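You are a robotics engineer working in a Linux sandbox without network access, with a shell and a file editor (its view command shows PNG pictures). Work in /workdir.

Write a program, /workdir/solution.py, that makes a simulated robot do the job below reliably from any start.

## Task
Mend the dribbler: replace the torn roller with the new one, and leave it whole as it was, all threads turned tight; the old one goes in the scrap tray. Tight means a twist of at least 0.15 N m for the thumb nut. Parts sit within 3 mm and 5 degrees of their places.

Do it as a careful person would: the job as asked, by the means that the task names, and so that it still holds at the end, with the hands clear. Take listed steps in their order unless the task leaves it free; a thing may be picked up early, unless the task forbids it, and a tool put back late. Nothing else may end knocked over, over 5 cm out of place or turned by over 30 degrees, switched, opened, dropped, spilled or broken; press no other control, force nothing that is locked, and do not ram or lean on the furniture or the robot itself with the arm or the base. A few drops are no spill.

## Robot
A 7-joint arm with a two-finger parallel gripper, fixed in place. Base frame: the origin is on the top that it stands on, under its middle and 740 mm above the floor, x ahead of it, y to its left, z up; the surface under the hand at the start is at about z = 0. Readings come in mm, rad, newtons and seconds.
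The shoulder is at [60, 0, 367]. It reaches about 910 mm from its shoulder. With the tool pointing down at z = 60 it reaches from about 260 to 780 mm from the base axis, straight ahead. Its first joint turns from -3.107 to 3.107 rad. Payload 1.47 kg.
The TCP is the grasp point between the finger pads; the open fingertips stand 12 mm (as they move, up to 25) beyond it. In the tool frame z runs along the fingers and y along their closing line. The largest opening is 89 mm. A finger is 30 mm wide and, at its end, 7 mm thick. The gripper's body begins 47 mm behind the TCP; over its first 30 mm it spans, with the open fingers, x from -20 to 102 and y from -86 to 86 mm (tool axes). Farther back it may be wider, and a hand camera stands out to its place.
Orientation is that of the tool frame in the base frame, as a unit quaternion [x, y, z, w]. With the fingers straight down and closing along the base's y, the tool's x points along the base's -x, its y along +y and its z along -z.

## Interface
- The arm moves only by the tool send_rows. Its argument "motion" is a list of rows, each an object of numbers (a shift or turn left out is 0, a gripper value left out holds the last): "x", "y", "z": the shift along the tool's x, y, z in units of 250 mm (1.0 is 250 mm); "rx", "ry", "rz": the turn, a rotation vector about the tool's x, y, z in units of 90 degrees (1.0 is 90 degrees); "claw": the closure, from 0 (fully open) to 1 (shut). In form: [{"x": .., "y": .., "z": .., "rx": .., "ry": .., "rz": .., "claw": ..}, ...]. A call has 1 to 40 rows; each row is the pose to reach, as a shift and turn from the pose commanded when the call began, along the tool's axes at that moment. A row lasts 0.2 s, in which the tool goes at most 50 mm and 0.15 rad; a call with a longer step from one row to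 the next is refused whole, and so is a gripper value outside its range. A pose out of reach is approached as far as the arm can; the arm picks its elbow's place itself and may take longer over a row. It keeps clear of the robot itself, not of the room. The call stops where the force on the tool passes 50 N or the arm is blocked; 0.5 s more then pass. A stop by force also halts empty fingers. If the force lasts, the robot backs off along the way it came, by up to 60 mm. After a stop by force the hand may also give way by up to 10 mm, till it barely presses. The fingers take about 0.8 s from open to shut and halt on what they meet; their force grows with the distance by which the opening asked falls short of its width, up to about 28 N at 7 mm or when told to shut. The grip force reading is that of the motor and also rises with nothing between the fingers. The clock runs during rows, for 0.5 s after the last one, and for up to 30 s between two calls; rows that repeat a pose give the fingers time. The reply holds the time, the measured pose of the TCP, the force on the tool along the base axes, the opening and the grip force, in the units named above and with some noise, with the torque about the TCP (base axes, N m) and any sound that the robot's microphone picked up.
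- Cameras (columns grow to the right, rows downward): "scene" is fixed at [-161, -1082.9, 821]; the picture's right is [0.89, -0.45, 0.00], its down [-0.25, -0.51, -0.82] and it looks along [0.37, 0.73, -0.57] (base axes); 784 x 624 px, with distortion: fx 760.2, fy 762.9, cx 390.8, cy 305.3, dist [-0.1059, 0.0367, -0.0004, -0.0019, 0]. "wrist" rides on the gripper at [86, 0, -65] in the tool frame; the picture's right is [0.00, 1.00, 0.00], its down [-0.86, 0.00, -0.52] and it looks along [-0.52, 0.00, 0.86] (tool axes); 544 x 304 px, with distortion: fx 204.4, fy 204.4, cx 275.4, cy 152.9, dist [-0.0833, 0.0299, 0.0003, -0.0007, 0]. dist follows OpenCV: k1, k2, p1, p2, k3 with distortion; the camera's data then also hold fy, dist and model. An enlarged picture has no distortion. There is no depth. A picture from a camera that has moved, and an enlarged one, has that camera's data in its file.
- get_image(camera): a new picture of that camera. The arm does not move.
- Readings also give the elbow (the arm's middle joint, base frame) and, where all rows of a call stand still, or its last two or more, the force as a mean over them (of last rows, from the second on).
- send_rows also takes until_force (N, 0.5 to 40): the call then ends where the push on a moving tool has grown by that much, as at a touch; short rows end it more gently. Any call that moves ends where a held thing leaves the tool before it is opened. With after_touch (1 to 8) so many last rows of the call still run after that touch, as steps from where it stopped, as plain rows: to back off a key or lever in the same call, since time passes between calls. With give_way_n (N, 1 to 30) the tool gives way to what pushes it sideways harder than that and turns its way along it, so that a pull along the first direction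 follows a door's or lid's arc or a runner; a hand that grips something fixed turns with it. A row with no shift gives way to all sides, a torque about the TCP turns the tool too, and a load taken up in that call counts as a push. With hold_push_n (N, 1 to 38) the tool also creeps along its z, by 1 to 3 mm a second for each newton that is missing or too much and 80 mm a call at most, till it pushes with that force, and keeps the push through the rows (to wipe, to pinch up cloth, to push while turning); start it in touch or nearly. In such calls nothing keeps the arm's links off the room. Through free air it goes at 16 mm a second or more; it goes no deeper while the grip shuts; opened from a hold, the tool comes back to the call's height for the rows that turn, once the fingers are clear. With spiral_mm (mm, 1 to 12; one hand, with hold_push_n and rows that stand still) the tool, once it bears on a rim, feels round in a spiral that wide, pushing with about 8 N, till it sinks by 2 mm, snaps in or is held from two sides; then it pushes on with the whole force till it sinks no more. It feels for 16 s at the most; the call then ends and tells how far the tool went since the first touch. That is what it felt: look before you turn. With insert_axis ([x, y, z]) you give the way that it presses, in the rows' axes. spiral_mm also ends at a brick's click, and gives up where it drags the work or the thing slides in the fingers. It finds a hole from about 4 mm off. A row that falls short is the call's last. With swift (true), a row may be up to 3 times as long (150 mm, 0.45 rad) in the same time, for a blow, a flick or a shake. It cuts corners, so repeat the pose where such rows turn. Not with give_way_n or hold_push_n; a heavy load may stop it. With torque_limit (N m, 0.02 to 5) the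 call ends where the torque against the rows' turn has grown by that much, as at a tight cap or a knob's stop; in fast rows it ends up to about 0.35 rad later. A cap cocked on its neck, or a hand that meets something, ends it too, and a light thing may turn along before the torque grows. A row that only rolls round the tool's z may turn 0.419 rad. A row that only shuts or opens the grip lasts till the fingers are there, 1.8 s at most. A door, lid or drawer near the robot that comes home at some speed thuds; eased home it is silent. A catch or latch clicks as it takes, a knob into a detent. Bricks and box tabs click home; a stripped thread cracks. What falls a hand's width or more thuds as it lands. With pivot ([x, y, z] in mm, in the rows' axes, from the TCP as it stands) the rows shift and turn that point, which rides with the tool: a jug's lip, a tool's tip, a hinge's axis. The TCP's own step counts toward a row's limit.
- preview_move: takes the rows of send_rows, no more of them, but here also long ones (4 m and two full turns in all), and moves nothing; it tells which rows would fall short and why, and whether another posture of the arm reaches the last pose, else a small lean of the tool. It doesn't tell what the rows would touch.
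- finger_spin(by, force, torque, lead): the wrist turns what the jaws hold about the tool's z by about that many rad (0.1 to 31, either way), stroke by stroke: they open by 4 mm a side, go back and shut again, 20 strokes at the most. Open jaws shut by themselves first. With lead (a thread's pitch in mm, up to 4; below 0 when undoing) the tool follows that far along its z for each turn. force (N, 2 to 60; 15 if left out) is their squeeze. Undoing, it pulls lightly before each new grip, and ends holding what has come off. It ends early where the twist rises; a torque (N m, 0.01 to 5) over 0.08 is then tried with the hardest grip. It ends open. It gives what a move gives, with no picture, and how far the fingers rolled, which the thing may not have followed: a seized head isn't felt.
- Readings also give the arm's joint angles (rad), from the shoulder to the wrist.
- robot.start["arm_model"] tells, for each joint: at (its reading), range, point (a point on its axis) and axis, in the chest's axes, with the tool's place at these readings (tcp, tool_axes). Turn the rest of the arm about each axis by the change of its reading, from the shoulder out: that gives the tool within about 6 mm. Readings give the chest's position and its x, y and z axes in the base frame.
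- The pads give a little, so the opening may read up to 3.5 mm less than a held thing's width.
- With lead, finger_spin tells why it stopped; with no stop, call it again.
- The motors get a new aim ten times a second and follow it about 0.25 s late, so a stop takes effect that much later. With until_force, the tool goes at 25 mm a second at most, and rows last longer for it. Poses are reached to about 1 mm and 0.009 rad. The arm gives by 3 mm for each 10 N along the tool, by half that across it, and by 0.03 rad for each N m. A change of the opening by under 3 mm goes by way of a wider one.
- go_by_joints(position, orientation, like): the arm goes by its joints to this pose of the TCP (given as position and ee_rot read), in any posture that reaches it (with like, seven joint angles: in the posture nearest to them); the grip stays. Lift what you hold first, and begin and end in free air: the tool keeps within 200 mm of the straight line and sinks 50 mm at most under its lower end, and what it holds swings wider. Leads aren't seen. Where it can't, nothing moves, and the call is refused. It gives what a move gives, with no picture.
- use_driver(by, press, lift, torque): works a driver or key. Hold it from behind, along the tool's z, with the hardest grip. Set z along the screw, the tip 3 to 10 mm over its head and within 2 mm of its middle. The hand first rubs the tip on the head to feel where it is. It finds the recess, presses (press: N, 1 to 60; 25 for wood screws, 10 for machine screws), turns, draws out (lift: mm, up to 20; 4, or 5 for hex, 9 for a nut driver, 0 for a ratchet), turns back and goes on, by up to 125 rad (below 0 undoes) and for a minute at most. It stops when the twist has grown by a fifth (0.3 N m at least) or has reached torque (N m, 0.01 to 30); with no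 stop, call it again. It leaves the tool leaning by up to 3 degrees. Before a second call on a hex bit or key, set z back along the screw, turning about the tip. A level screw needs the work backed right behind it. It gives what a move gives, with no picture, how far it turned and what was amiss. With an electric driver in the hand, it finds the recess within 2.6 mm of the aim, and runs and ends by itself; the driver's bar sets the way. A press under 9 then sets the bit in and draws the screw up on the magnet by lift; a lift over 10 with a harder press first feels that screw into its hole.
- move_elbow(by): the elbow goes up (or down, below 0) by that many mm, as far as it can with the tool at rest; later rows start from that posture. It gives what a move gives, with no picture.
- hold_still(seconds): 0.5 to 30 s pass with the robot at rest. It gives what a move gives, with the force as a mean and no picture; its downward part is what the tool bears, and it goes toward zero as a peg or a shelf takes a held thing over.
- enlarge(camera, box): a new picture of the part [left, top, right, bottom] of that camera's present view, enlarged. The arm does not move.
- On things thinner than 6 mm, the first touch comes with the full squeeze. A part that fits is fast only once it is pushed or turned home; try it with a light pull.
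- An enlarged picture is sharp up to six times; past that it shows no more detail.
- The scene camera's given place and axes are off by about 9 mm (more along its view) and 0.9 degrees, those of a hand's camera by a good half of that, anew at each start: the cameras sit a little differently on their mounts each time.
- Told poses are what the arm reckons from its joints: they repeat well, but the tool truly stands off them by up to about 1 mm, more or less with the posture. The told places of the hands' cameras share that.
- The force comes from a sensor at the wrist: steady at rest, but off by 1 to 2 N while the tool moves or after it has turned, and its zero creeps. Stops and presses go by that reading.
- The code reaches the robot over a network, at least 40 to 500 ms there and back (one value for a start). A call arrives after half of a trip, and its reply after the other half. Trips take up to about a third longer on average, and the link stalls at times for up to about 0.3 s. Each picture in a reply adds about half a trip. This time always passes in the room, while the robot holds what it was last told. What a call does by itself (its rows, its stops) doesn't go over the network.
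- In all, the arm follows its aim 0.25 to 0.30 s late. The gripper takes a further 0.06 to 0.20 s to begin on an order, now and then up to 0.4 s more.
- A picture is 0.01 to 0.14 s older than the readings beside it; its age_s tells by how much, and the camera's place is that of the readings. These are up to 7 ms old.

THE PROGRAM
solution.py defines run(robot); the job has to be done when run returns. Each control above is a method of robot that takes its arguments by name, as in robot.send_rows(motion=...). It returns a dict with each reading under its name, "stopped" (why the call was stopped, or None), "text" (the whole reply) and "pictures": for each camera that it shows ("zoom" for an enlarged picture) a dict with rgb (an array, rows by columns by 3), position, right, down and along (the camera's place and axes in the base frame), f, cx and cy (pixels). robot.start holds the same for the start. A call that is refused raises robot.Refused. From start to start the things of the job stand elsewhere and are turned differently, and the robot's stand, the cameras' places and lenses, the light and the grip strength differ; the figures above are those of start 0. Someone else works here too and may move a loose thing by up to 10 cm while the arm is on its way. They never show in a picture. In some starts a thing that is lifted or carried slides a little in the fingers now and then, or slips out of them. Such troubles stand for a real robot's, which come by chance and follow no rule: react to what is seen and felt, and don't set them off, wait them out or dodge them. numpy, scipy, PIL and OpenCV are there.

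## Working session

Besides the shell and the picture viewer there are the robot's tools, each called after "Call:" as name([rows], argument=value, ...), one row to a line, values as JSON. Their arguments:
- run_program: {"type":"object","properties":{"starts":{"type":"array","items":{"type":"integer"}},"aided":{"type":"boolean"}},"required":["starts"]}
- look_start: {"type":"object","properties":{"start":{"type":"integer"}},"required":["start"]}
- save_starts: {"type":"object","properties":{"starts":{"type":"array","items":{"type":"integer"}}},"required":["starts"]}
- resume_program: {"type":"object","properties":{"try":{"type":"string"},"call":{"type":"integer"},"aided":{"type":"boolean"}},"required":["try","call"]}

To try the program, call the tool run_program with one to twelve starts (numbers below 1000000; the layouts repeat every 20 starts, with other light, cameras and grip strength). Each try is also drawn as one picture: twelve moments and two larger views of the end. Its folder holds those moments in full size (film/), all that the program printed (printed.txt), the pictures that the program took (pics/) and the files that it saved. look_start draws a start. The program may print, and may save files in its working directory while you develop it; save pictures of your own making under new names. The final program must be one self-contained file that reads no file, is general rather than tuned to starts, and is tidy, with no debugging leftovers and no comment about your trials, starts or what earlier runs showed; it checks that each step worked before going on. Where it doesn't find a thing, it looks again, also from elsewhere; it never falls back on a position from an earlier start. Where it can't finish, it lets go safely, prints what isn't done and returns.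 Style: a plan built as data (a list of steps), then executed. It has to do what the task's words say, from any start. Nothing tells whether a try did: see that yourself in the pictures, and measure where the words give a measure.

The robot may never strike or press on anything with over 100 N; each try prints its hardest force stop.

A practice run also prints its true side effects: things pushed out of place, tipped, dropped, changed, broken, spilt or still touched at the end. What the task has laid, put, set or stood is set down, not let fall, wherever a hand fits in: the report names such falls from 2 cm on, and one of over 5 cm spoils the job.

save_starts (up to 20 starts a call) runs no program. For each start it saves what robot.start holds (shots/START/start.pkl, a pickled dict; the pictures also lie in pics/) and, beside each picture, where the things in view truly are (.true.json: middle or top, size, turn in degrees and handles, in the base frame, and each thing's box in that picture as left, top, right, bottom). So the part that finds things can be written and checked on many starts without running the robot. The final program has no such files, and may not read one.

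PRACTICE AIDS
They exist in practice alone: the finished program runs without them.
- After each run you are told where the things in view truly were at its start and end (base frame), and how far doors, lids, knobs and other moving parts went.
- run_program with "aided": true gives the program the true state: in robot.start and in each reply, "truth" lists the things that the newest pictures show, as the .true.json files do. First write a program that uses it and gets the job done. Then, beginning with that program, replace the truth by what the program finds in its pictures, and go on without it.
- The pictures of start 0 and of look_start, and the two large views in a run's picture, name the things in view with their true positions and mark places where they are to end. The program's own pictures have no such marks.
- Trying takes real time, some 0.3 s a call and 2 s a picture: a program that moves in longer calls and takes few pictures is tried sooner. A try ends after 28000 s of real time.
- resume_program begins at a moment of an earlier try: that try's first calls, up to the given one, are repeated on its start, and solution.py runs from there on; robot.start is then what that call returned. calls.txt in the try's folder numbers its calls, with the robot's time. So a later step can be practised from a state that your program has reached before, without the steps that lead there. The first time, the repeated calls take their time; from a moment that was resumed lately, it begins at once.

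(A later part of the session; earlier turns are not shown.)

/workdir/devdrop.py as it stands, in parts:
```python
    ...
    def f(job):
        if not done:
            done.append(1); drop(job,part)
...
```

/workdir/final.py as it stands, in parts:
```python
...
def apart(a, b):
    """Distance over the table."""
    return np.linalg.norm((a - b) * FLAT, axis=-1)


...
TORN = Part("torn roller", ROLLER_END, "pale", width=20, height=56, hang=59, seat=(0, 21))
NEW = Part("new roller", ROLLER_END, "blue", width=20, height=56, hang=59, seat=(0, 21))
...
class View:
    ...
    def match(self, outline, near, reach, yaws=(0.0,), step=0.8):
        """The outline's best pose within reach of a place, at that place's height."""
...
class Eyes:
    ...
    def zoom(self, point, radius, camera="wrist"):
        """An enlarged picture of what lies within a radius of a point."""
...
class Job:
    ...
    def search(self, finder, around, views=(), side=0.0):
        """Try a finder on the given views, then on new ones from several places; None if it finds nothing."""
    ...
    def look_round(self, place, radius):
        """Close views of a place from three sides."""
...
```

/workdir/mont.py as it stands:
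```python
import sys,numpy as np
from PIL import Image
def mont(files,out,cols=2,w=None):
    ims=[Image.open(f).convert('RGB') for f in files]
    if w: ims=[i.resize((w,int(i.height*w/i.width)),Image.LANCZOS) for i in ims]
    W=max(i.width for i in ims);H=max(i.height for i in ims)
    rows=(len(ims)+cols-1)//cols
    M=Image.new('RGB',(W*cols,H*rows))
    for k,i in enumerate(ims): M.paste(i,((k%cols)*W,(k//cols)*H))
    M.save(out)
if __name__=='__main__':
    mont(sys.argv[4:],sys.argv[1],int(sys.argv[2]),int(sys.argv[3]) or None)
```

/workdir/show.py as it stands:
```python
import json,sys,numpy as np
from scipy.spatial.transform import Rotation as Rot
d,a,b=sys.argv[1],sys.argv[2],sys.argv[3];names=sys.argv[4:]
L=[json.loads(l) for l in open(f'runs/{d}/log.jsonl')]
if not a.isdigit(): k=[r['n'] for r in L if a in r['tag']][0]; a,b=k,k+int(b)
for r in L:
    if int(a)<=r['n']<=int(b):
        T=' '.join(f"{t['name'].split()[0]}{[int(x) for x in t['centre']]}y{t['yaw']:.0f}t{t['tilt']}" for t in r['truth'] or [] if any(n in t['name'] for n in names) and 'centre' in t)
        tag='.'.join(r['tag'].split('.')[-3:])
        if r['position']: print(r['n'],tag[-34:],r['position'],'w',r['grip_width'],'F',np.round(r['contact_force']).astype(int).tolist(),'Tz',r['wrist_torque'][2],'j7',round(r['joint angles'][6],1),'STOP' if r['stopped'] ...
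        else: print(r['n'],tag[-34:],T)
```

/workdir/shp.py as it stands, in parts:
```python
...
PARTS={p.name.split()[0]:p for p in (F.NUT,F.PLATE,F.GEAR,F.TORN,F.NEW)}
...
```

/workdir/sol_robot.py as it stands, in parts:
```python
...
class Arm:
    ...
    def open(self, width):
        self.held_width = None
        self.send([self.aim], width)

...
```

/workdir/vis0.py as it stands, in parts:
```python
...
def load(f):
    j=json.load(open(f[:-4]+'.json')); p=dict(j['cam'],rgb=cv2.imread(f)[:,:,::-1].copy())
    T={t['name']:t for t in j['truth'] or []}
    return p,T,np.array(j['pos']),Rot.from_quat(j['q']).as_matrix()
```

Call:
run_program(starts=[502,510,540,543,546,551,554,557], aided=true)

```text
start 502: the program ran to its end; ended at 2574 s after 967 calls; force stops 0; side effects: none; picture: runs/032_start502/film.png
truly, at the start (base frame, mm): new roller middle [294.0, -248.0, 28.0], turned -167.0 degrees; drive gear middle [230.0, -425.0, 84.0], turned 90.0 degrees; side plate middle [230.0, -401.0, 98.0], turned 90.0 degrees; thumb nut middle [230.0, -377.0, 104.0], turned 90.0 degrees; torn roller middle [230.0, -425.0, 49.0], turned 90.0 degrees; scrap tray top [304.0, -597.0, 4.0], turned 117.0 degrees
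truly, at the end (base frame, mm): new roller middle [230.0, -425.0, 49.0], turned 165.0 degrees; drive gear middle [231.0, -425.0, 84.0], turned 171.0 degrees; side plate middle [182.0, -286.0, 12.0], turned -132.0 degrees; thumb nut middle [366.0, -402.0, 8.0], turned -125.0 degrees; torn roller middle [304.0, -595.0, 32.0], turned -79.0 degrees; scrap tray top [304.0, -598.0, 4.0], turned 117.0 degrees; leaflet middle [-36.0, -467.0, 133.0], turned 98.0 degrees; scrap tray middle [304.0, -598.0, 15.0], turned 117.0 degrees

DROP thumb n 103 [(180, [-209, -167, 8])]; ex 1 [180] 120; ex 1 [180] 144; ex 2 [90] 165; ex 0 [0] 186; 
DROP side n 211 [(0, [78, -142, 8])]; ex 0 [0] 228; 
DROP drive n 254 [(180, [94, 56, 7])]; ex 1 [180] 263; ex 1 [180] 286; ex 2 [90] 308; ex 0 [0] 329; 
DROP torn n 354 [(90, [-126, 121, 10])]; ex 1 [90] 371; ex 1 [90] 395; ex 0 [0] 416; 
DROP new n 447 [(0, [68, -31, 40])]; ex 0 [0] 465; 
DROP drive n 498 [(180, [-99, 135, 7])]; ex 1 [180] 516; ex 1 [180] 540; ex 2 [90] 561; ex 0 [0] 583; fit the drive gear: the part slipped out of the fingers
ex 0 [0] 610; ex 0 [0] 635; 
DROP side n 667 [(101, [113, 47, 12])]; fit the side plate: the side plate is not in sight
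fit the side plate: the fingers closed to 6 mm instead of 20 mm
fit the side plate: the side plate is not in sight
fit the side plate: the fingers closed to 6 mm instead of 20 mm
fit the side plate: the side plate is not in sight
fit the side plate: the fingers closed to 6 mm instead of 20 mm
Not done: fit the side plate; drop thumb nut; start the thumb nut on its thread; run the thumb nut down; tighten the thumb nut; check the dribbler with the hand clear
t 2574.0 calls 967

start 510: the program ran to its end; ended at 2225 s after 1153 calls; force stops 1, the hardest at 50 N; side effects: roller torn was dropped, not set down; picture: runs/032_start510/film.png
truly, at the start (base frame, mm): new roller middle [82.0, -473.0, 28.0], turned -166.0 degrees; drive gear middle [220.0, -325.0, 84.0], turned -90.0 degrees; side plate middle [220.0, -349.0, 98.0], turned -90.0 degrees; thumb nut middle [220.0, -373.0, 104.0], turned -90.0 degrees; torn roller middle [220.0, -325.0, 49.0], turned -90.0 degrees; scrap tray top [167.0, -173.0, 4.0], turned -67.0 degrees; scrap tray middle [167.0, -173.0, 15.0], turned -67.0 degrees; leaflet middle [381.0, -471.0, 133.0], turned -94.0 degrees
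truly, at the end (base frame, mm): new roller middle [220.0, -325.0, 49.0], turned -129.0 degrees; drive gear middle [220.0, -325.0, 84.0], turned -55.0 degrees; side plate middle [220.0, -349.0, 98.0], turned -90.0 degrees; thumb nut middle [220.0, -373.0, 104.0], turned -122.0 degrees; torn roller middle [185.0, -124.0, 26.0], turned 25.0 degrees; scrap tray top [167.0, -172.0, 4.0], turned -66.0 degrees; leaflet middle [385.0, -472.0, 133.0], turned -95.0 degrees; scrap tray middle [167.0, -172.0, 15.0], turned -66.0 degrees

DROP thumb n 103 [(180, [15, -138, 8])]; ex 1 [180] 111; ex 1 [180] 134; ex 2 [90] 154; ex 2 [90] 177; ex 0 [0] 198; 
DROP side n 223 [(0, [-48, -144, 8])]; ex 0 [0] 240; drop drive gear: the part slipped out of the fingers

DROP torn n 284 [(121, [-226, -34, 26])]; put the torn roller in the scrap tray: the torn roller is not in sight
put the torn roller in the scrap tray: the fingers closed to 6 mm instead of 20 mm
ex 1 [121] 475; ex 1 [121] 491; put the torn roller in the scrap tray: the arm was stopped: stopped in row 3: the force on the tool passed its limit at 50 N (the readings are from after the stop); the commanded pose is now the measured one
put the torn roller in the scrap tray: the torn roller is not in sight
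put the torn roller in the scrap tray: the fingers closed to 6 mm instead of 20 mm
put the torn roller in the scrap tray: the torn roller is not in sight

DROP new n 709 [(0, [67, -78, 28])]; ex 0 [0] 728; 
DROP drive n 758 [(0, [37, -128, 7])]; ex 0 [0] 775; 
DROP side n 805 [(169, [-204, -184, 5])]; ex 2 [169] 823; ex 2 [169] 846; ex 0 [0] 867; ex 1 [180] 903; ex 1 [180] 925; ex 3 [52] 945; ex 0 [0] 965; 
DROP thumb n 978 [(51, [172, -66, 11])]; ex 3 [51] 996; ex 3 [52] 1020; ex 3 [52] 1043; ex 0 [0] 1063; Not done: put the torn roller in the scrap tray
t 2224.5 calls 1153

start 540: the program ran to its end; ended at 1664 s after 725 calls; force stops 0; side effects: none; picture: runs/032_start540/film.png
truly, at the start (base frame, mm): new roller middle [286.0, -412.0, 28.0], turned -154.0 degrees; drive gear middle [270.0, -275.0, 84.0], turned -90.0 degrees; side plate middle [270.0, -299.0, 98.0], turned -90.0 degrees; thumb nut middle [270.0, -323.0, 104.0], turned -90.0 degrees; torn roller middle [270.0, -275.0, 49.0], turned -90.0 degrees; scrap tray top [276.0, -35.0, 4.0], turned -102.0 degrees; leaflet middle [505.0, -308.0, 133.0], turned -92.0 degrees; scrap tray middle [276.0, -35.0, 15.0], turned -102.0 degrees
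truly, at the end (base frame, mm): new roller middle [270.0, -275.0, 49.0], turned -173.0 degrees; drive gear middle [145.0, -332.0, 14.0], turned 79.0 degrees; side plate middle [142.0, -384.0, 8.0], turned -90.0 degrees; thumb nut middle [134.0, -299.0, 8.0], turned -87.0 degrees; torn roller middle [166.0, -482.0, 10.0], turned 12.0 degrees; scrap tray top [276.0, -35.0, 4.0], turned -102.0 degrees; leaflet middle [505.0, -308.0, 133.0], turned -92.0 degrees; scrap tray middle [276.0, -35.0, 15.0], turned -102.0 degrees

DROP thumb n 104 [(90, [96, -145, 12])]; ex 2 [90] 122; ex 2 [90] 145; ex 0 [0] 167; 
DROP side n 194 [(169, [122, -59, 5])]; ex 2 [169] 213; ex 2 [169] 237; ex 0 [0] 258; 
DROP drive n 284 [(0, [40, -171, 7])]; ex 0 [0] 293; 
DROP torn n 319 [(90, [-144, -17, 10])]; ex 1 [90] 337; put the torn roller in the scrap tray: a pose is out of reach
put the torn roller in the scrap tray: a pose is out of reach
put the torn roller in the scrap tray: a pose is out of reach
put the torn roller in the scrap tray: a pose is out of reach
put the torn roller in the scrap tray: a pose is out of reach
put the torn roller in the scrap tray: a pose is out of reach
set down what is held: a pose is out of reach
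set down what is held: a pose is out of reach
set down what is held: a pose is out of reach
set down what is held: a pose is out of reach
set down what is held: a pose is out of reach
set down what is held: a pose is out of reach
let go: a pose is out of reach
drop new roller: a pose is out of reach
ex 0 [0] 391; fit the new roller: the part slipped out of the fingers

DROP drive n 435 [(26, [32, -124, 14])]; fit the drive gear: the drive gear is not in sight
fit the drive gear: the fingers closed to 6 mm instead of 37 mm
fit the drive gear: the drive gear is not in sight
fit the drive gear: the fingers closed to 6 mm instead of 37 mm
fit the drive gear: the drive gear is not in sight
fit the drive gear: the fingers closed to 6 mm instead of 37 mm
Not done: put the torn roller in the scrap tray; fit the drive gear; drop side plate; fit the side plate; drop thumb nut; start the thumb nut on its thread; run the thumb nut down; tighten the thumb nut; check the dribbler with the hand clear
t 1664.2 calls 725

start 543: the program ran to its end; ended at 746 s after 332 calls; force stops 0; side effects: dribbler nut on the floor; picture: runs/032_start543/film.png
truly, at the start (base frame, mm): new roller middle [422.0, -195.0, 28.0], turned 142.0 degrees; drive gear middle [421.0, -39.0, 84.0], turned -45.0 degrees; side plate middle [438.0, -56.0, 98.0], turned -45.0 degrees; thumb nut middle [455.0, -73.0, 104.0], turned -45.0 degrees; torn roller middle [421.0, -39.0, 49.0], turned -45.0 degrees; scrap tray top [291.0, 121.0, 4.0], turned -82.0 degrees; leaflet middle [586.0, 158.0, 133.0], turned -47.0 degrees; scrap tray middle [291.0, 121.0, 15.0], turned -82.0 degrees
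truly, at the end (base frame, mm): new roller middle [422.0, -195.0, 28.0], turned 142.0 degrees; drive gear middle [421.0, -39.0, 84.0], turned -45.0 degrees; side plate middle [438.0, -56.0, 98.0], turned -45.0 degrees; torn roller middle [421.0, -39.0, 49.0], turned -45.0 degrees; scrap tray top [291.0, 121.0, 4.0], turned -82.0 degrees; leaflet middle [586.0, 158.0, 133.0], turned -47.0 degrees; scrap tray middle [291.0, 121.0, 15.0], turned -82.0 degrees

DROP thumb n 104 [(57, [949, -179, -726])]; lay the thumb nut aside: the thumb nut is not in sight
lay the thumb nut aside: the fingers closed to 4 mm instead of 24 mm
lay the thumb nut aside: the thumb nut is not in sight
lay the thumb nut aside: the fingers closed to 4 mm instead of 24 mm
lay the thumb nut aside: the thumb nut is not in sight
lay the thumb nut aside: the fingers closed to 4 mm instead of 24 mm
Not done: lay the thumb nut aside; drop side plate; lay the side plate aside; drop drive gear; lay the drive gear aside; take the torn roller off; drop torn roller; put the torn roller in the scrap tray; drop new roller; fit the new roller; drop drive gear; fit the drive gear; drop side plate; fit the side plate; drop thumb nut; start the thumb nut on its thread; run the thumb nut down; tighten the thumb nut; check the dribbler with the hand clear
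t 745.6 calls 332

start 546: the program ran to its end; ended at 1360 s after 762 calls; force stops 0; side effects: none; picture: runs/032_start546/film.png
truly, at the start (base frame, mm): new roller middle [539.0, -274.0, 28.0], turned 95.0 degrees; drive gear middle [491.0, -109.0, 84.0], turned -45.0 degrees; side plate middle [508.0, -126.0, 98.0], turned -45.0 degrees; thumb nut middle [525.0, -143.0, 104.0], turned -45.0 degrees; torn roller middle [491.0, -109.0, 49.0], turned -45.0 degrees; scrap tray top [349.0, 39.0, 4.0], turned -61.0 degrees; scrap tray middle [349.0, 39.0, 15.0], turned -61.0 degrees; leaflet middle [698.0, 42.0, 133.0], turned -49.0 degrees
truly, at the end (base frame, mm): new roller middle [491.0, -110.0, 49.0], turned -47.0 degrees; drive gear middle [492.0, -109.0, 84.0], turned 35.0 degrees; side plate middle [508.0, -126.0, 98.0], turned -45.0 degrees; thumb nut middle [525.0, -143.0, 104.0], turned -138.0 degrees; torn roller middle [353.0, 43.0, 32.0], turned -157.0 degrees; scrap tray top [349.0, 39.0, 4.0], turned -61.0 degrees; leaflet middle [698.0, 42.0, 133.0], turned -49.0 degrees; scrap tray middle [349.0, 39.0, 15.0], turned -61.0 degrees

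DROP thumb n 104 [(180, [45, -61, 7])]; ex 1 [180] 121; ex 1 [180] 145; ex 2 [90] 168; ex 0 [0] 192; 
DROP side n 218 [(169, [-117, -142, 4])]; ex 2 [169] 226; ex 2 [169] 249; ex 0 [0] 270; 
DROP drive n 298 [(0, [41, -95, 6])]; ex 0 [0] 317; 
DROP torn n 342 [(0, [-100, 3, 27])]; ex 0 [0] 350; 
DROP new n 382 [(90, [135, 13, 9])]; ex 1 [90] 405; ex 1 [90] 429; ex 0 [180] 449; 
DROP drive n 478 [(19, [-94, -37, 11])]; ex 0 [19] 496; ex 0 [0] 524; 
DROP side n 554 [(0, [-71, -79, 7])]; ex 0 [0] 571; ex 0 [0] 600; 
DROP thumb n 631 [(0, [9, -81, 7])]; ex 0 [0] 670; The dribbler is mended and the torn roller is in the scrap tray.
t 1360.3 calls 762

start 551: the program ran to its end; ended at 2141 s after 1079 calls; force stops 0; side effects: roller torn was dropped, not set down; picture: runs/032_start551/film.png
truly, at the start (base frame, mm): new roller middle [550.0, -344.0, 28.0], turned -107.0 degrees; drive gear middle [492.0, -180.0, 84.0], turned -45.0 degrees; side plate middle [508.0, -197.0, 98.0], turned -45.0 degrees; thumb nut middle [525.0, -214.0, 104.0], turned -45.0 degrees; torn roller middle [492.0, -180.0, 49.0], turned -45.0 degrees; scrap tray top [339.0, -146.0, 4.0], turned -49.0 degrees; leaflet middle [651.0, 58.0, 133.0], turned -58.0 degrees; scrap tray middle [339.0, -146.0, 15.0], turned -49.0 degrees
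truly, at the end (base frame, mm): new roller middle [491.0, -180.0, 49.0], turned -59.0 degrees; drive gear middle [458.0, -166.0, 27.0], turned -93.0 degrees; side plate middle [496.0, -37.0, 8.0], turned 153.0 degrees; thumb nut middle [411.0, -296.0, 8.0], turned 52.0 degrees; torn roller middle [433.0, -163.0, 21.0], turned -11.0 degrees; scrap tray top [339.0, -147.0, 4.0], turned -50.0 degrees; scrap tray middle [339.0, -147.0, 15.0], turned -50.0 degrees; leaflet middle [651.0, 58.0, 133.0], turned -58.0 degrees
truly, parts that move: brown box lid flap turns from 90 (shut) to 0 (open) degrees: 0 at the start, 0 to 0 on the way, 0 at the end

DROP thumb n 105 [(180, [29, -102, 8])]; ex 1 [180] 122; ex 1 [180] 145; ex 2 [90] 166; ex 0 [0] 188; 
DROP side n 213 [(0, [-70, 76, 8])]; ex 0 [0] 231; 
DROP drive n 258 [(153, [27, -130, 10])]; ex 0 [153] 276; lay the drive gear aside: the drive gear is not standing where it was put
ex 1 [180] 300; ex 1 [180] 322; ex 2 [90] 343; ex 2 [90] 369; ex 0 [0] 390; 
DROP torn n 416 [(70, [-77, -29, 22])]; put the torn roller in the scrap tray: the torn roller is not in sight
put the torn roller in the scrap tray: the fingers closed to 6 mm instead of 20 mm
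put the torn roller in the scrap tray: the torn roller is not in sight
put the torn roller in the scrap tray: the fingers closed to 6 mm instead of 20 mm
put the torn roller in the scrap tray: the torn roller is not in sight
put the torn roller in the scrap tray: the fingers closed to 6 mm instead of 20 mm

DROP new n 689 [(0, [45, -32, 40])]; ex 0 [0] 709; ex 0 [0] 733; 
DROP drive n 765 [(30, [-58, -13, 27])]; fit the drive gear: the drive gear is not in sight
fit the drive gear: the fingers closed to 6 mm instead of 37 mm
fit the drive gear: the drive gear is not in sight
fit the drive gear: the fingers closed to 6 mm instead of 37 mm
fit the drive gear: the drive gear is not in sight
fit the drive gear: the fingers closed to 6 mm instead of 37 mm
Not done: put the torn roller in the scrap tray; fit the drive gear; drop side plate; fit the side plate; drop thumb nut; start the thumb nut on its thread; run the thumb nut down; tighten the thumb nut; check the dribbler with the hand clear
t 2141.4 calls 1079

start 554: the program ran to its end; ended at 969 s after 482 calls; force stops 1, the hardest at 50 N; side effects: none; picture: runs/032_start554/film.png
truly, at the start (base frame, mm): new roller middle [452.0, -31.0, 28.0], turned -68.0 degrees; drive gear middle [375.0, 170.0, 84.0], turned 0.0 degrees; side plate middle [399.0, 170.0, 98.0], turned 0.0 degrees; thumb nut middle [423.0, 170.0, 104.0], turned 0.0 degrees; torn roller middle [375.0, 170.0, 49.0], turned 0.0 degrees; scrap tray top [227.0, 184.0, 4.0], turned 7.0 degrees; leaflet middle [352.0, 384.0, 133.0], turned -1.0 degrees; scrap tray middle [227.0, 184.0, 15.0], turned 7.0 degrees
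truly, at the end (base frame, mm): new roller middle [474.0, -9.0, 10.0], turned -45.0 degrees; drive gear middle [375.0, 170.0, 84.0], turned -81.0 degrees; side plate middle [396.0, 98.0, 15.0], turned -123.0 degrees; thumb nut middle [399.0, 35.0, 8.0], turned -134.0 degrees; torn roller middle [375.0, 170.0, 49.0], turned -12.0 degrees; scrap tray top [227.0, 184.0, 4.0], turned 7.0 degrees; scrap tray middle [227.0, 184.0, 15.0], turned 7.0 degrees; leaflet middle [352.0, 384.0, 133.0], turned -1.0 degrees

DROP thumb n 104 [(51, [27, -150, 11])]; lay the thumb nut aside: the thumb nut is not in sight
lay the thumb nut aside: the fingers closed to 4 mm instead of 24 mm
lay the thumb nut aside: the thumb nut is not in sight
lay the thumb nut aside: the fingers closed to 4 mm instead of 24 mm
ex 3 [51] 288; lay the thumb nut aside: the arm was stopped: stopped in row 3: the force on the tool passed its limit at 50 N (the readings are from after the stop); the commanded pose is now the measured one
ex 3 [52] 328; ex 0 [0] 349; 
DROP side n 375 [(0, [-45, -109, 8])]; ex 0 [0] 392; lay the side plate aside: the part slipped out of the fingers
ex 2 [13] 408; lay the side plate aside: the fingers met something on their way down to the side plate
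ex 2 [13] 424; lay the side plate aside: the fingers met something on their way down to the side plate
ex 2 [13] 440; lay the side plate aside: the fingers met something on their way down to the side plate
ex 2 [13] 456; lay the side plate aside: the fingers met something on their way down to the side plate
ex 2 [13] 472; lay the side plate aside: the fingers met something on their way down to the side plate
Not done: lay the side plate aside; drop drive gear; lay the drive gear aside; take the torn roller off; drop torn roller; put the torn roller in the scrap tray; drop new roller; fit the new roller; drop drive gear; fit the drive gear; drop side plate; fit the side plate; drop thumb nut; start the thumb nut on its thread; run the thumb nut down; tighten the thumb nut; check the dribbler with the hand clear
t 968.9 calls 482

start 557: the program ran to its end; ended at 232 s after 143 calls; force stops 0; side effects: none; picture: runs/032_start557/film.png
truly, at the start (base frame, mm): new roller middle [320.0, -121.0, 28.0], turned -169.0 degrees; drive gear middle [456.0, -74.0, 84.0], turned -45.0 degrees; side plate middle [473.0, -91.0, 98.0], turned -45.0 degrees; thumb nut middle [490.0, -108.0, 104.0], turned -45.0 degrees; torn roller middle [456.0, -74.0, 49.0], turned -45.0 degrees; scrap tray top [343.0, 71.0, 4.0], turned -45.0 degrees; leaflet middle [567.0, 104.0, 133.0], turned -42.0 degrees; scrap tray middle [343.0, 71.0, 15.0], turned -45.0 degrees
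truly, at the end (base frame, mm): new roller middle [320.0, -121.0, 28.0], turned -169.0 degrees; drive gear middle [456.0, -74.0, 84.0], turned -45.0 degrees; side plate middle [473.0, -91.0, 98.0], turned -45.0 degrees; thumb nut middle [176.0, 9.0, 8.0], turned 136.0 degrees; torn roller middle [456.0, -74.0, 49.0], turned -45.0 degrees; scrap tray top [343.0, 71.0, 4.0], turned -45.0 degrees; scrap tray middle [343.0, 71.0, 15.0], turned -45.0 degrees; leaflet middle [567.0, 104.0, 133.0], turned -42.0 degrees

DROP thumb n 104 [(180, [-281, -139, 7])]; ex 1 [180] 121; lay the thumb nut aside: a pose is out of reach
lay the thumb nut aside: a pose is out of reach
lay the thumb nut aside: a pose is out of reach
lay the thumb nut aside: a pose is out of reach
lay the thumb nut aside: a pose is out of reach
lay the thumb nut aside: a pose is out of reach
Not done: lay the thumb nut aside; drop side plate; lay the side plate aside; drop drive gear; lay the drive gear aside; take the torn roller off; drop torn roller; put the torn roller in the scrap tray; drop new roller; fit the new roller; drop drive gear; fit the drive gear; drop side plate; fit the side plate; drop thumb nut; start the thumb nut on its thread; run the thumb nut down; tighten the thumb nut; check the dribbler with the hand clear
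t 232.5 calls 143
```

```bash
cd /workdir; python3 show.py 032_start540 337 352 torn | cut -c1-170; python3 show.py 032_start554 288 298 nut | cut -c1-170;  python3 show.py 032_start510 491 500 torn | cut -c1-170; python3 show.py 032_start557 121 126 nut | cut -c1-170; grep '"n": 346' runs/032_start540/log.jsonl | cut -c1-600
```

```text
337 _e.true_of.rest [262.6, -177.7, 154.8] w 59.9 F [2, 1, -1] Tz 0.01 j7 1.9  torn[253, -155, 10]y-24t90 
338 take_loose.approach.travel [260.0, -138.0, 154.8] w 36.0 F [0, 1, -1] Tz 0.05 j7 2.0  torn[253, -155, 10]y-24t90 
339 approach.sight.zoom torn[253, -155, 10]y-24t90
340 take.take_loose.approach [261.2, -138.0, 66.4] w 36.0 F [-1, 1, -1] Tz 0.06 j7 2.9  torn[253, -155, 10]y-24t90 
341 approach.sight.zoom torn[253, -155, 10]y-24t90
342 take.take_loose.approach [260.8, -137.7, 66.5] w 36.0 F [0, 1, -1] Tz 0.05 j7 2.9  torn[253, -155, 10]y-24t90 
343 close_on.feel_to.to_height [261.3, -138.3, 30.5] w 36.0 F [0, 0, 0] Tz -0.01 j7 3.1  torn[253, -155, 10]y-24t90 
344 take_loose.close_on.grip [261.1, -138.0, 30.3] w 20.0 F [0, 0, 0] Tz -0.01 j7 3.1  torn[253, -155, 10]y-24t90 
345 take_loose.sight.zoom torn[253, -155, 10]y-24t90
346 take_loose.lift.to_height [260.6, -138.2, 156.1] w 20.0 F [0, 0, 0] Tz 0.0 j7 2.7  torn[253, -155, 136]y-24t90 
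347 set_down.travel.right_elbow [260.7, -137.9, 156.1] w 20.0 F [0, 0, 0] Tz 0.0 j7 2.5  torn[253, -155, 136]y-24t90 
348 take_loose.set_down.travel [249.6, -169.2, 156.0] w 20.0 F [0, 0, 0] Tz 0.0 j7 2.4  torn[245, -187, 136]y-14t90 
349 set_down.travel.right_elbow [250.0, -170.0, 156.0] w 20.0 F [0, 0, 0] Tz 0.0 j7 2.3  torn[246, -188, 136]y-14t90 
350 park.set_down.travel [236.5, -216.6, 155.9] w 20.0 F [0, 0, 0] Tz 0.01 j7 2.2  torn[234, -235, 136]y-9t90 
351 recover.to_height [236.6, -216.2, 155.9] w 20.0 F [0, 0, 0] Tz -0.01 j7 2.2  torn[234, -235, 136]y-9t90 
352 set_down.travel.right_elbow [236.6, -216.2, 155.9] w 20.0 F [0, 0, 0] Tz 0.0 j7 2.2  torn[234, -235, 136]y-9t90 
288 _e.true_of.rest [449.2, 1.3, 154.8] w 60.3 F [0, 0, 0] Tz -0.02 j7 1.3  thumb[448, 2, 11]y-122t51 
289 approach.travel.right_elbow [449.1, 1.5, 154.8] w 60.3 F [0, 0, 1] Tz -0.01 j7 1.8  thumb[448, 2, 11]y-122t51 
290 take_loose.approach.travel [450.4, 1.5, 154.9] w 40.5 F [0, 0, 0] Tz -0.01 j7 0.6  thumb[448, 2, 11]y-122t51 
291 approach.sight.zoom thumb[448, 2, 11]y-122t51
292 take.take_loose.approach [452.1, 1.3, 79.5] w 40.7 F [0, 0, 5] Tz -0.02 j7 0.3 STOP thumb[448, 2, 11]y-122t51 
293 recover.open [452.3, 1.2, 79.7] w 52.4 F [0, 0, -1] Tz -0.01 j7 0.3  thumb[448, 2, 11]y-122t51 
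294 recover.to_height [450.2, 1.3, 152.9] w 52.4 F [0, 0, 0] Tz 0.0 j7 0.6  thumb[448, 2, 11]y-122t51 
295 take_loose.approach.travel [448.7, 2.1, 152.6] w 40.5 F [0, 0, 0] Tz 0.0 j7 0.6  thumb[448, 2, 11]y-122t51 
296 approach.sight.zoom thumb[448, 2, 11]y-122t51
297 take.take_loose.approach [448.8, 2.0, 62.2] w 40.5 F [0, 0, 0] Tz 0.0 j7 0.2  thumb[448, 2, 11]y-122t51 
298 approach.sight.zoom thumb[448, 2, 11]y-122t51
491 _e.true_of.rest [281.4, -362.6, 155.3] w 59.7 F [0, 0, 1] Tz -0.01 j7 1.9  torn[185, -124, 26]y25t121 
492 take_loose.approach.travel [280.3, -377.6, 155.3] w 35.7 F [0, 0, 0] Tz -0.03 j7 0.5  torn[185, -124, 26]y25t121 
493 approach.sight.zoom torn[185, -124, 26]y25t121
494 take.take_loose.approach [282.2, -376.0, 64.4] w 35.7 F [0, 0, 0] Tz 0.0 j7 0.5 STOP torn[185, -124, 26]y25t121 
495 recover.open [284.3, -376.1, 65.5] w 47.1 F [4, 0, 1] Tz -0.01 j7 0.5  torn[185, -124, 26]y25t121 
496 recover.to_height [283.0, -375.7, 155.3] w 47.5 F [0, 0, 0] Tz -0.01 j7 0.6  torn[185, -124, 26]y25t121 
497 take_loose.approach.travel [280.4, -375.2, 155.6] w 35.7 F [0, 0, 0] Tz -0.02 j7 0.6  torn[185, -124, 26]y25t121 
498 approach.sight.zoom torn[185, -124, 26]y25t121
499 look_round.travel.to_height [279.3, -374.4, 345.4] w 35.7 F [0, 0, 0] Tz -0.02 j7 0.6  torn[185, -124, 26]y25t121 
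500 examine.look_round.travel [283.9, -394.1, 345.4] w 35.7 F [0, 0, 0] Tz -0.01 j7 -2.0  torn[185, -124, 26]y25t121 
121 _e.true_of.rest [328.3, -32.0, 154.7] w 60.1 F [0, 0, 0] Tz -0.01 j7 1.8  thumb[176, 9, 8]y136t180 
122 take_loose.approach.travel [283.7, -19.1, 155.2] w 40.0 F [-1, 0, 0] Tz -0.01 j7 1.4  thumb[176, 9, 8]y136t180 
123 recover.open [283.8, -19.2, 155.2] w 52.0 F [0, 0, 0] Tz 0.0 j7 1.4  thumb[176, 9, 8]y136t180 
124 approach.travel.right_elbow [283.8, -19.2, 155.2] w 52.0 F [0, 0, 0] Tz 0.01 j7 1.4  thumb[176, 9, 8]y136t180 
125 take_loose.approach.travel [283.8, -19.2, 155.1] w 40.0 F [0, 0, 0] Tz 0.0 j7 1.4  thumb[176, 9, 8]y136t180 
126 recover.open [283.7, -19.2, 155.1] w 52.0 F [0, 0, 0] Tz -0.01 j7 1.4  thumb[176, 9, 8]y136t180 
{"n": 346, "call": "send_rows", "tag": "scrap.take.take_loose.lift.to_height", "pic": null, "opt": {}, "time": 764.0, "position": [260.6, -138.2, 156.1], "ee_rot": [-0.529, 0.812, -0.134, -0.207], "grip_width": 20.0, "gripper_force": 28.0, "contact_force": [0.0, 0.2, -0.4], "wrist_torque": [-0.03, 0.01, 0.0], "joint angles": [-2.283, 0.747, 1.96, 2.901, -1.255, 1.299, 2.686], "stopped": null, "truth": [{"name": "new roller", "centre": [286.0, -412.0, 28.0], "size": [20.0, 20.0, 56.0], "yaw": -154.0, "tilt": 0, "foot_top_z": [0.0, 56.0]}, {"name": "drive gear", "centre": [62.0, -343.0, 7.0], "s
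```

```bash
cd /workdir; f(){ ls runs/032_start$1/p*look_round.zoom.png | awk -F/ -v n=$2 '{k=substr($3,2,index($3,"_")-2)+0; if(k>n) print k, $0}' | sort -n | sed -n "$3p" | cut -d' ' -f2; }; g(){ ls runs/032_start$1/p*view_from_above.look.png | awk -F/ -v n=$2 '{k=substr($3,2,index($3,"_")-2)+0; if(k>n) print k, $0}' | sort -n | sed -n "$3p" | cut -d' ' -f2; }; python3 mont.py /tmp/m.png 3 640 $(g 502 667 1) $(g 510 284 1) $(g 540 435 1) $(g 551 416 1) $(g 554 104 1) $(f 554 395 2) $(f 540 435 2) $(f 554 104 2) $(f 557 112 2)
```

```text
(no output)
```

View /tmp/m.png

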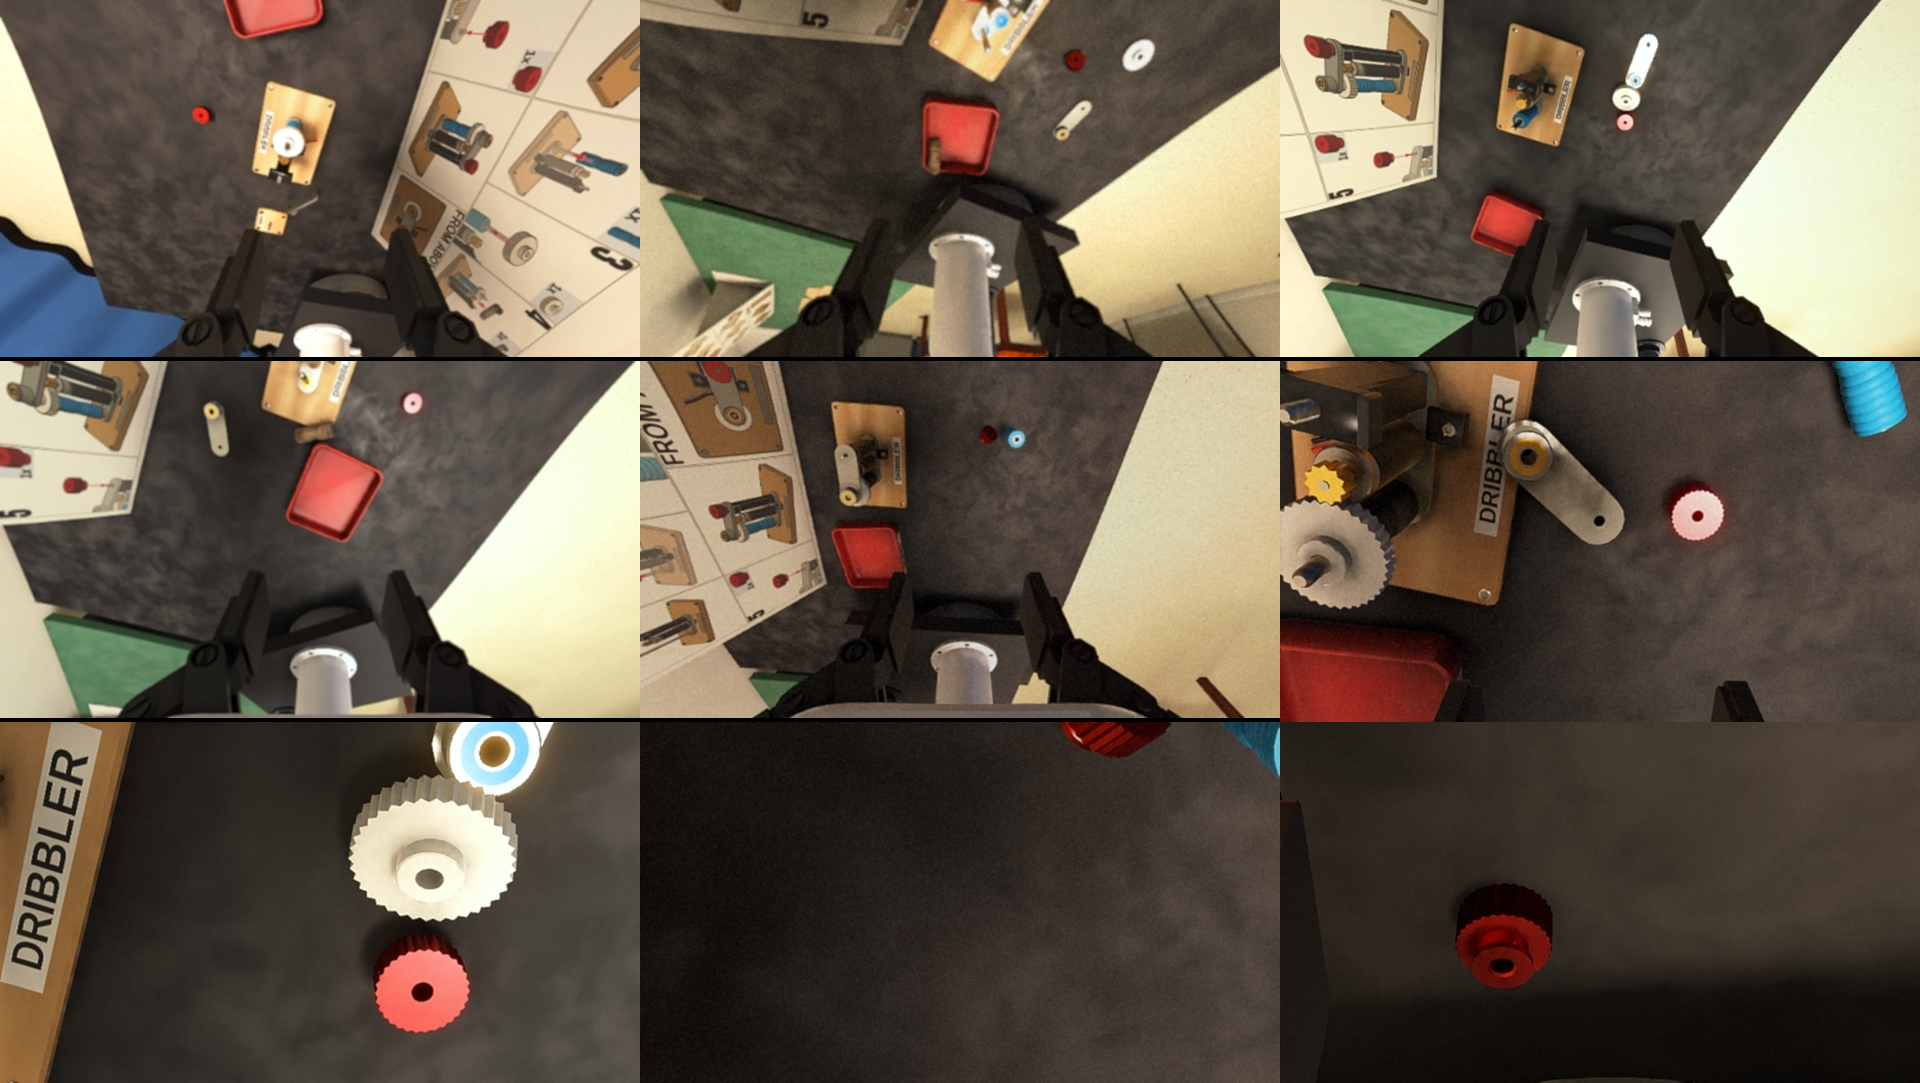

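```bash
cd /workdir; python3 - <<'E'
import json
L=[json.loads(l) for l in open('runs/032_start540/log.jsonl')]
for r in L:
    if 337<=r['n']<=385 and r['position'] and r['n'] in (337,338,340,343,346,347,348,349,350,353,356,360,366,372,376,378,379,380,381,382,383,384,385): print(r['n'],r['tag'][-26:],r['position'],[round(x,2) for x in r['joint angles']])
E
awk '$1>=104 && $1<=135' runs/032_start554/match.txt | awk '$NF>0.38' | head -30; python3 show.py 032_start554 104 135 nut | cut -c1-150 | grep -v zoom
```

```text
337 scrap._e.true_of.rest [262.6, -177.7, 154.8] [-0.98, -0.34, 0.32, 2.95, 0.21, 0.52, 1.85]
338 take_loose.approach.travel [260.0, -138.0, 154.8] [-0.97, -0.47, 0.83, 3.01, -0.29, 0.58, 2.02]
340 p.take.take_loose.approach [261.2, -138.0, 66.4] [-1.4, 0.31, 0.98, 2.83, -1.44, 0.76, 2.94]
343 close_on.feel_to.to_height [261.3, -138.3, 30.5] [-1.59, 0.79, 1.07, 2.77, -1.74, 1.17, 3.05]
346 .take_loose.lift.to_height [260.6, -138.2, 156.1] [-2.28, 0.75, 1.96, 2.9, -1.25, 1.3, 2.69]
347 et_down.travel.right_elbow [260.7, -137.9, 156.1] [-2.75, 0.41, 2.43, 2.94, -1.01, 0.94, 2.52]
348 take_loose.set_down.travel [249.6, -169.2, 156.0] [-2.84, 0.55, 2.31, 3.0, -1.28, 0.93, 2.37]
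349 et_down.travel.right_elbow [250.0, -170.0, 156.0] [-2.93, 0.5, 2.4, 3.01, -1.25, 0.87, 2.34]
350 scrap.park.set_down.travel [236.5, -216.6, 155.9] [-3.06, 0.52, 2.27, 3.0, -1.45, 0.79, 2.18]
353 scrap.park.set_down.travel [236.6, -216.3, 155.9] [-3.06, 0.52, 2.27, 3.0, -1.45, 0.79, 2.18]
356 scrap.park.set_down.travel [236.6, -216.3, 155.9] [-3.06, 0.52, 2.27, 3.0, -1.45, 0.79, 2.18]
360 et_down.travel.right_elbow [235.6, -218.1, 156.8] [-3.07, 0.52, 2.26, 3.0, -1.45, 0.79, 2.17]
366 et_down.travel.right_elbow [235.6, -218.2, 156.8] [-3.07, 0.52, 2.26, 3.0, -1.45, 0.79, 2.17]
372 et_down.travel.right_elbow [235.6, -218.1, 156.8] [-3.07, 0.52, 2.26, 3.0, -1.45, 0.79, 2.17]
376 recover.to_height [241.2, -225.1, 155.9] [-1.25, -0.37, 0.5, 3.03, -0.59, 0.26, 1.53]
378 ng.park.set_down.to_height [162.1, -463.7, 64.9] [-2.17, 0.67, 0.65, 2.27, -2.26, 0.28, 1.87]
379 set_down.feel_to.to_height [161.7, -463.7, 30.0] [-2.17, 0.79, 0.65, 2.23, -2.36, 0.35, 1.91]
380 t.bring.park.set_down.open [161.8, -463.7, 29.9] [-2.17, 0.8, 0.65, 2.23, -2.37, 0.35, 1.91]
381 ng.park.set_down.to_height [161.9, -463.6, 69.7] [-2.17, 0.65, 0.65, 2.27, -2.24, 0.27, 1.85]
383 ook_round.travel.to_height [161.6, -463.7, 155.2] [-2.07, 0.31, 0.53, 2.39, -1.71, 0.04, 1.45]
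384 .examine.look_round.travel [287.8, -411.8, 155.6] [-2.28, 0.87, 1.32, 2.15, -1.04, 1.03, -1.3]
115 72 near [450.7   2.6   0. ] d [-1.6 -1.2] yaw 0.0 q 0.61
115 72 near [449.1   1.4   0. ] d [-0.  -0.3] yaw 0.0 q 0.52
115 96 near [450.7   2.6   0. ] d [-2.5 -2. ] yaw 0.0 q 0.40
115 80 near [450.7   2.6   0. ] d [ 0.4 -3.7] yaw 313.6 q 0.41
115 72 near [450.7   2.6   0. ] d [-1.4 -1.9] yaw 141.6 q 0.73
115 72 near [449.3   0.7   0. ] d [0.1 0. ] yaw 141.2 q 0.70
115 72 near [448.6   1.4   0. ] d [ 6.3 -6. ] yaw 308.8 q 0.68
121 72 near [449.4   0.8   0. ] d [0.1 1.3] yaw 0.0 q 0.40
121 72 near [449.4   0.8   0. ] d [1.1 0.5] yaw 140.8 q 0.55
121 72 near [450.5   1.2   0. ] d [ 0.4 -0.1] yaw 141.7 q 0.41
125 72 near [450.7   2.6   0. ] d [0.4 4.5] yaw 0.0 q 0.51
125 72 near [451.1   7.1   0. ] d [ 0. -0.] yaw 0.0 q 0.47
125 80 near [450.7   2.6   0. ] d [ 0.4 -4. ] yaw 308.1 q 0.50
125 80 near [451.1  -1.4   0. ] d [ 0.  -0.2] yaw 308.2 q 0.40
125 72 near [450.7   2.6   0. ] d [-0.9 -2.1] yaw 141.5 q 0.62
125 72 near [449.8   0.5   0. ] d [ 0. -0.] yaw 142.1 q 0.63
126 72 near [153.2 182.6   0. ] d [0.  9.6] yaw 7.2 q 0.93
126 72 near [153.2 192.2   0. ] d [0.  0.1] yaw 7.3 q 0.91
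104 drop [398.2, 30.1, 158.8] w 37.9 F [0, 0, -1] Tz 0.03 j7 0.9  thumb[448, 18, 11]y-30t51 
105 drop.true_of.rest [398.3, 30.3, 159.6] w 37.9 F [0, 0, -1] Tz 0.03 j7 0.9  thumb[428, 20, 11]y142t51 
106 examine.look_round.travel [398.4, 30.3, 155.8] w 60.1 F [0, 0, -1] Tz 0.01 j7 -1.6  thumb[448, 2, 11]y-122t51 
107 examine.look_round.travel [398.1, 30.3, 155.4] w 60.1 F [0, 0, -1] Tz 0.01 j7 -2.0  thumb[448, 2, 11]y-122t51 
109 examine.look_round.travel [398.1, 30.1, 155.1] w 60.1 F [-1, -1, -1] Tz 0.03 j7 0.0  thumb[448, 2, 11]y-122t51 
111 examine.look_round.travel [398.1, 29.8, 154.7] w 60.1 F [0, 0, -1] Tz 0.01 j7 2.0  thumb[448, 2, 11]y-122t51 
113 search.view_from_above.travel [397.7, 29.7, 300.1] w 60.1 F [0, 0, -2] Tz 0.03 j7 0.1  thumb[448, 2, 11]y-122t51 
114 search.view_from_above.look thumb[448, 2, 11]y-122t51
116 examine.look_round.travel [448.8, 0.6, 155.4] w 60.1 F [0, 0, -1] Tz 0.01 j7 -2.0  thumb[448, 2, 11]y-122t51 
118 examine.look_round.travel [449.6, 0.9, 154.8] w 60.1 F [0, 0, -1] Tz 0.03 j7 -0.0  thumb[448, 2, 11]y-122t51 
120 examine.look_round.travel [449.4, 1.1, 155.0] w 60.1 F [0, 0, -1] Tz 0.02 j7 1.9  thumb[448, 2, 11]y-122t51 
122 search.view_from_above.travel [402.5, 26.9, 287.2] w 60.1 F [0, 0, -2] Tz 0.03 j7 -0.1  thumb[448, 2, 11]y-122t51 
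123 search.view_from_above.travel [398.0, 30.2, 299.7] w 60.1 F [0, 0, -1] Tz 0.02 j7 -0.3  thumb[448, 2, 11]y-122t51 
124 search.view_from_above.look thumb[448, 2, 11]y-122t51
127 look_round.travel.right_elbow [398.1, 30.0, 300.3] w 60.1 F [0, 0, -1] Tz 0.02 j7 -0.5  thumb[448, 2, 11]y-122t51 
128 examine.look_round.travel [177.5, 242.3, 155.0] w 60.1 F [0, 0, 0] Tz 0.0 j7 -1.9  thumb[448, 2, 11]y-122t51 
130 examine.look_round.travel [177.6, 242.8, 155.0] w 60.1 F [0, -1, -2] Tz 0.03 j7 -0.1  thumb[448, 2, 11]y-122t51 
132 examine.look_round.travel [177.2, 242.6, 154.9] w 60.1 F [0, -1, -1] Tz 0.03 j7 1.8  thumb[448, 2, 11]y-122t51 
134 search.view_from_above.travel [398.3, 30.7, 299.7] w 60.1 F [-1, -1, -2] Tz 0.03 j7 0.8  thumb[448, 2, 11]y-122t51 
135 search.view_from_above.look thumb[448, 2, 11]y-122t51
```

```bash
cd /workdir; cat shp.py | head -20; cat > tri.py <<'E'
import glob,json,re,pickle,numpy as np
from final import *
from shp import view,PARTS
def triples(pats):
    out=[]
    for d in sorted(sum([glob.glob(p) for p in pats],[])):
        fs=sorted(glob.glob(d+'/p*look_round.zoom.png'),key=lambda f:int(re.search(r'/p(\d+)_',f).group(1)))
        M={}
        for l in open(d+'/match.txt'):
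            m=re.match(r'(\d+) (\d+) near \[(.*?)\]',l); M.setdefault(int(m[1]),(int(m[2]),np.array(m[3].split(),float)))
        ns=[int(re.search(r'/p(\d+)_',f).group(1)) for f in fs]
        seen=set()
        for i,n in enumerate(ns):
            if n not in M or i<2: continue
            size,near=M[n]; T={t['name']:t for f in fs[i-2:i+1] for t in json.load(open(f[:-4]+'.json'))['truth'] or [] if 'centre' in t}
            cand=[p for p in PARTS.values() if len(p.outline)==size]
            if len(cand)>1: cand=[TORN if 'scrap' in fs[i] or 'spoil' in fs[i] else NEW]
            p=cand[0]; t=T.get(p.name)
            key=(p.name,tuple(np.round(near/4)),t and tuple(t['centre']))
            if key in seen: continue
            seen.add(key)
            out.append(dict(d=d,n=n,files=fs[i-2:i+1],part=p.name,near=near,truth=t,dist=t and float(apart(np.array(t['centre'],float),near))))
    return out
if __name__=='__main__':
    R=triples(['runs/02[789]_*','runs/03[02]_*']); pickle.dump(R,open('tri.pkl','wb'))
    import collections
    print(len(R),collections.Counter((r['part'],r['truth']['tilt'] if r['dist'] is not None and r['dist']<45 else None) for r in R))
E
python3 tri.py; nproc
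```

```text
import sys,glob,json,cv2,numpy as np
import final as F
from vis0 import load
def view(f):
    p,T,pos,ax=load(f); j=json.load(open(f[:-4]+'.json'))
    return F.View(p,np.array(j['fix'])),T
def draw(v,outline,place,yaw,img,col=(0,255,0),k=2):
    ax=F.turned(yaw); pts,ways=outline[:,:3]@ax.T,outline[:,3:6]@ax.T
    aside=np.cross(ways,place+pts-v.position); pts=pts+outline[:,6:]*aside/np.linalg.norm(aside,axis=1,keepdims=True)
    for u in v.project(place+pts): cv2.circle(img,(int(round((u[0]+.5)*k)),int(round((u[1]+.5)*k))),2,col,-1)
PARTS={p.name.split()[0]:p for p in (F.NUT,F.PLATE,F.GEAR,F.TORN,F.NEW)}
if __name__=='__main__':
    d=sys.argv[1]; ims=[]
    for a in sys.argv[2:]:
        n,name,idx=a.split(':'); f=glob.glob(f'runs/{d}/p{int(n):03d}*png')[0]
        v,T=view(f); part=PARTS[name]; c=np.array(T[part.name]['centre'],float); shapes=[part]+F.FALLEN[part]
        R=[v.match(s.outline,c*F.FLAT,30 if part is F.PLATE else 14,F.ALL_ROUND if s.length else [0.],1.3) for s in shapes]
        print(n,name,idx,c,[round(float(r.score),2) for r in R],np.round(R[int(idx)].place-c,1)[:2],round(np.degrees(R[int(idx)].yaw)))
        img=cv2.resize(v.picture['rgb'][:,:,::-1],None,fx=2,fy=2,interpolation=cv2.INTER_CUBIC)
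        draw(v,shapes[int(idx)].outline,R[int(idx)].place,R[int(idx)].yaw,img)
518 Counter({('torn roller', None): 63, ('thumb nut', None): 57, ('drive gear', None): 33, ('side plate', 169): 31, ('thumb nut', 90): 31, ('drive gear', 90): 31, ('side plate', None): 28, ('side plate', 0): 28, ('new roller', 90): 28, ('thumb nut', 0): 24, ('thumb nut', 180): 23, ('torn roller', 90): 23, ('drive gear', 0): 23, ('drive gear', 180): 20, ('new roller', None): 18, ('new roller', 0): 10, ('new roller', 180): 10, ('torn roller', 0): 6, ('torn roller', 180): 6, ('thumb nut', 52): 5, ('drive gear', 26): 5, ('torn roller', 70): 4, ('drive gear', 30): 3, ('torn roller', 121): 2, ('thumb nut', 51): 2, ('side plate', 13): 2, ('drive gear', 19): 1, ('drive gear', 153): 1})
2
```

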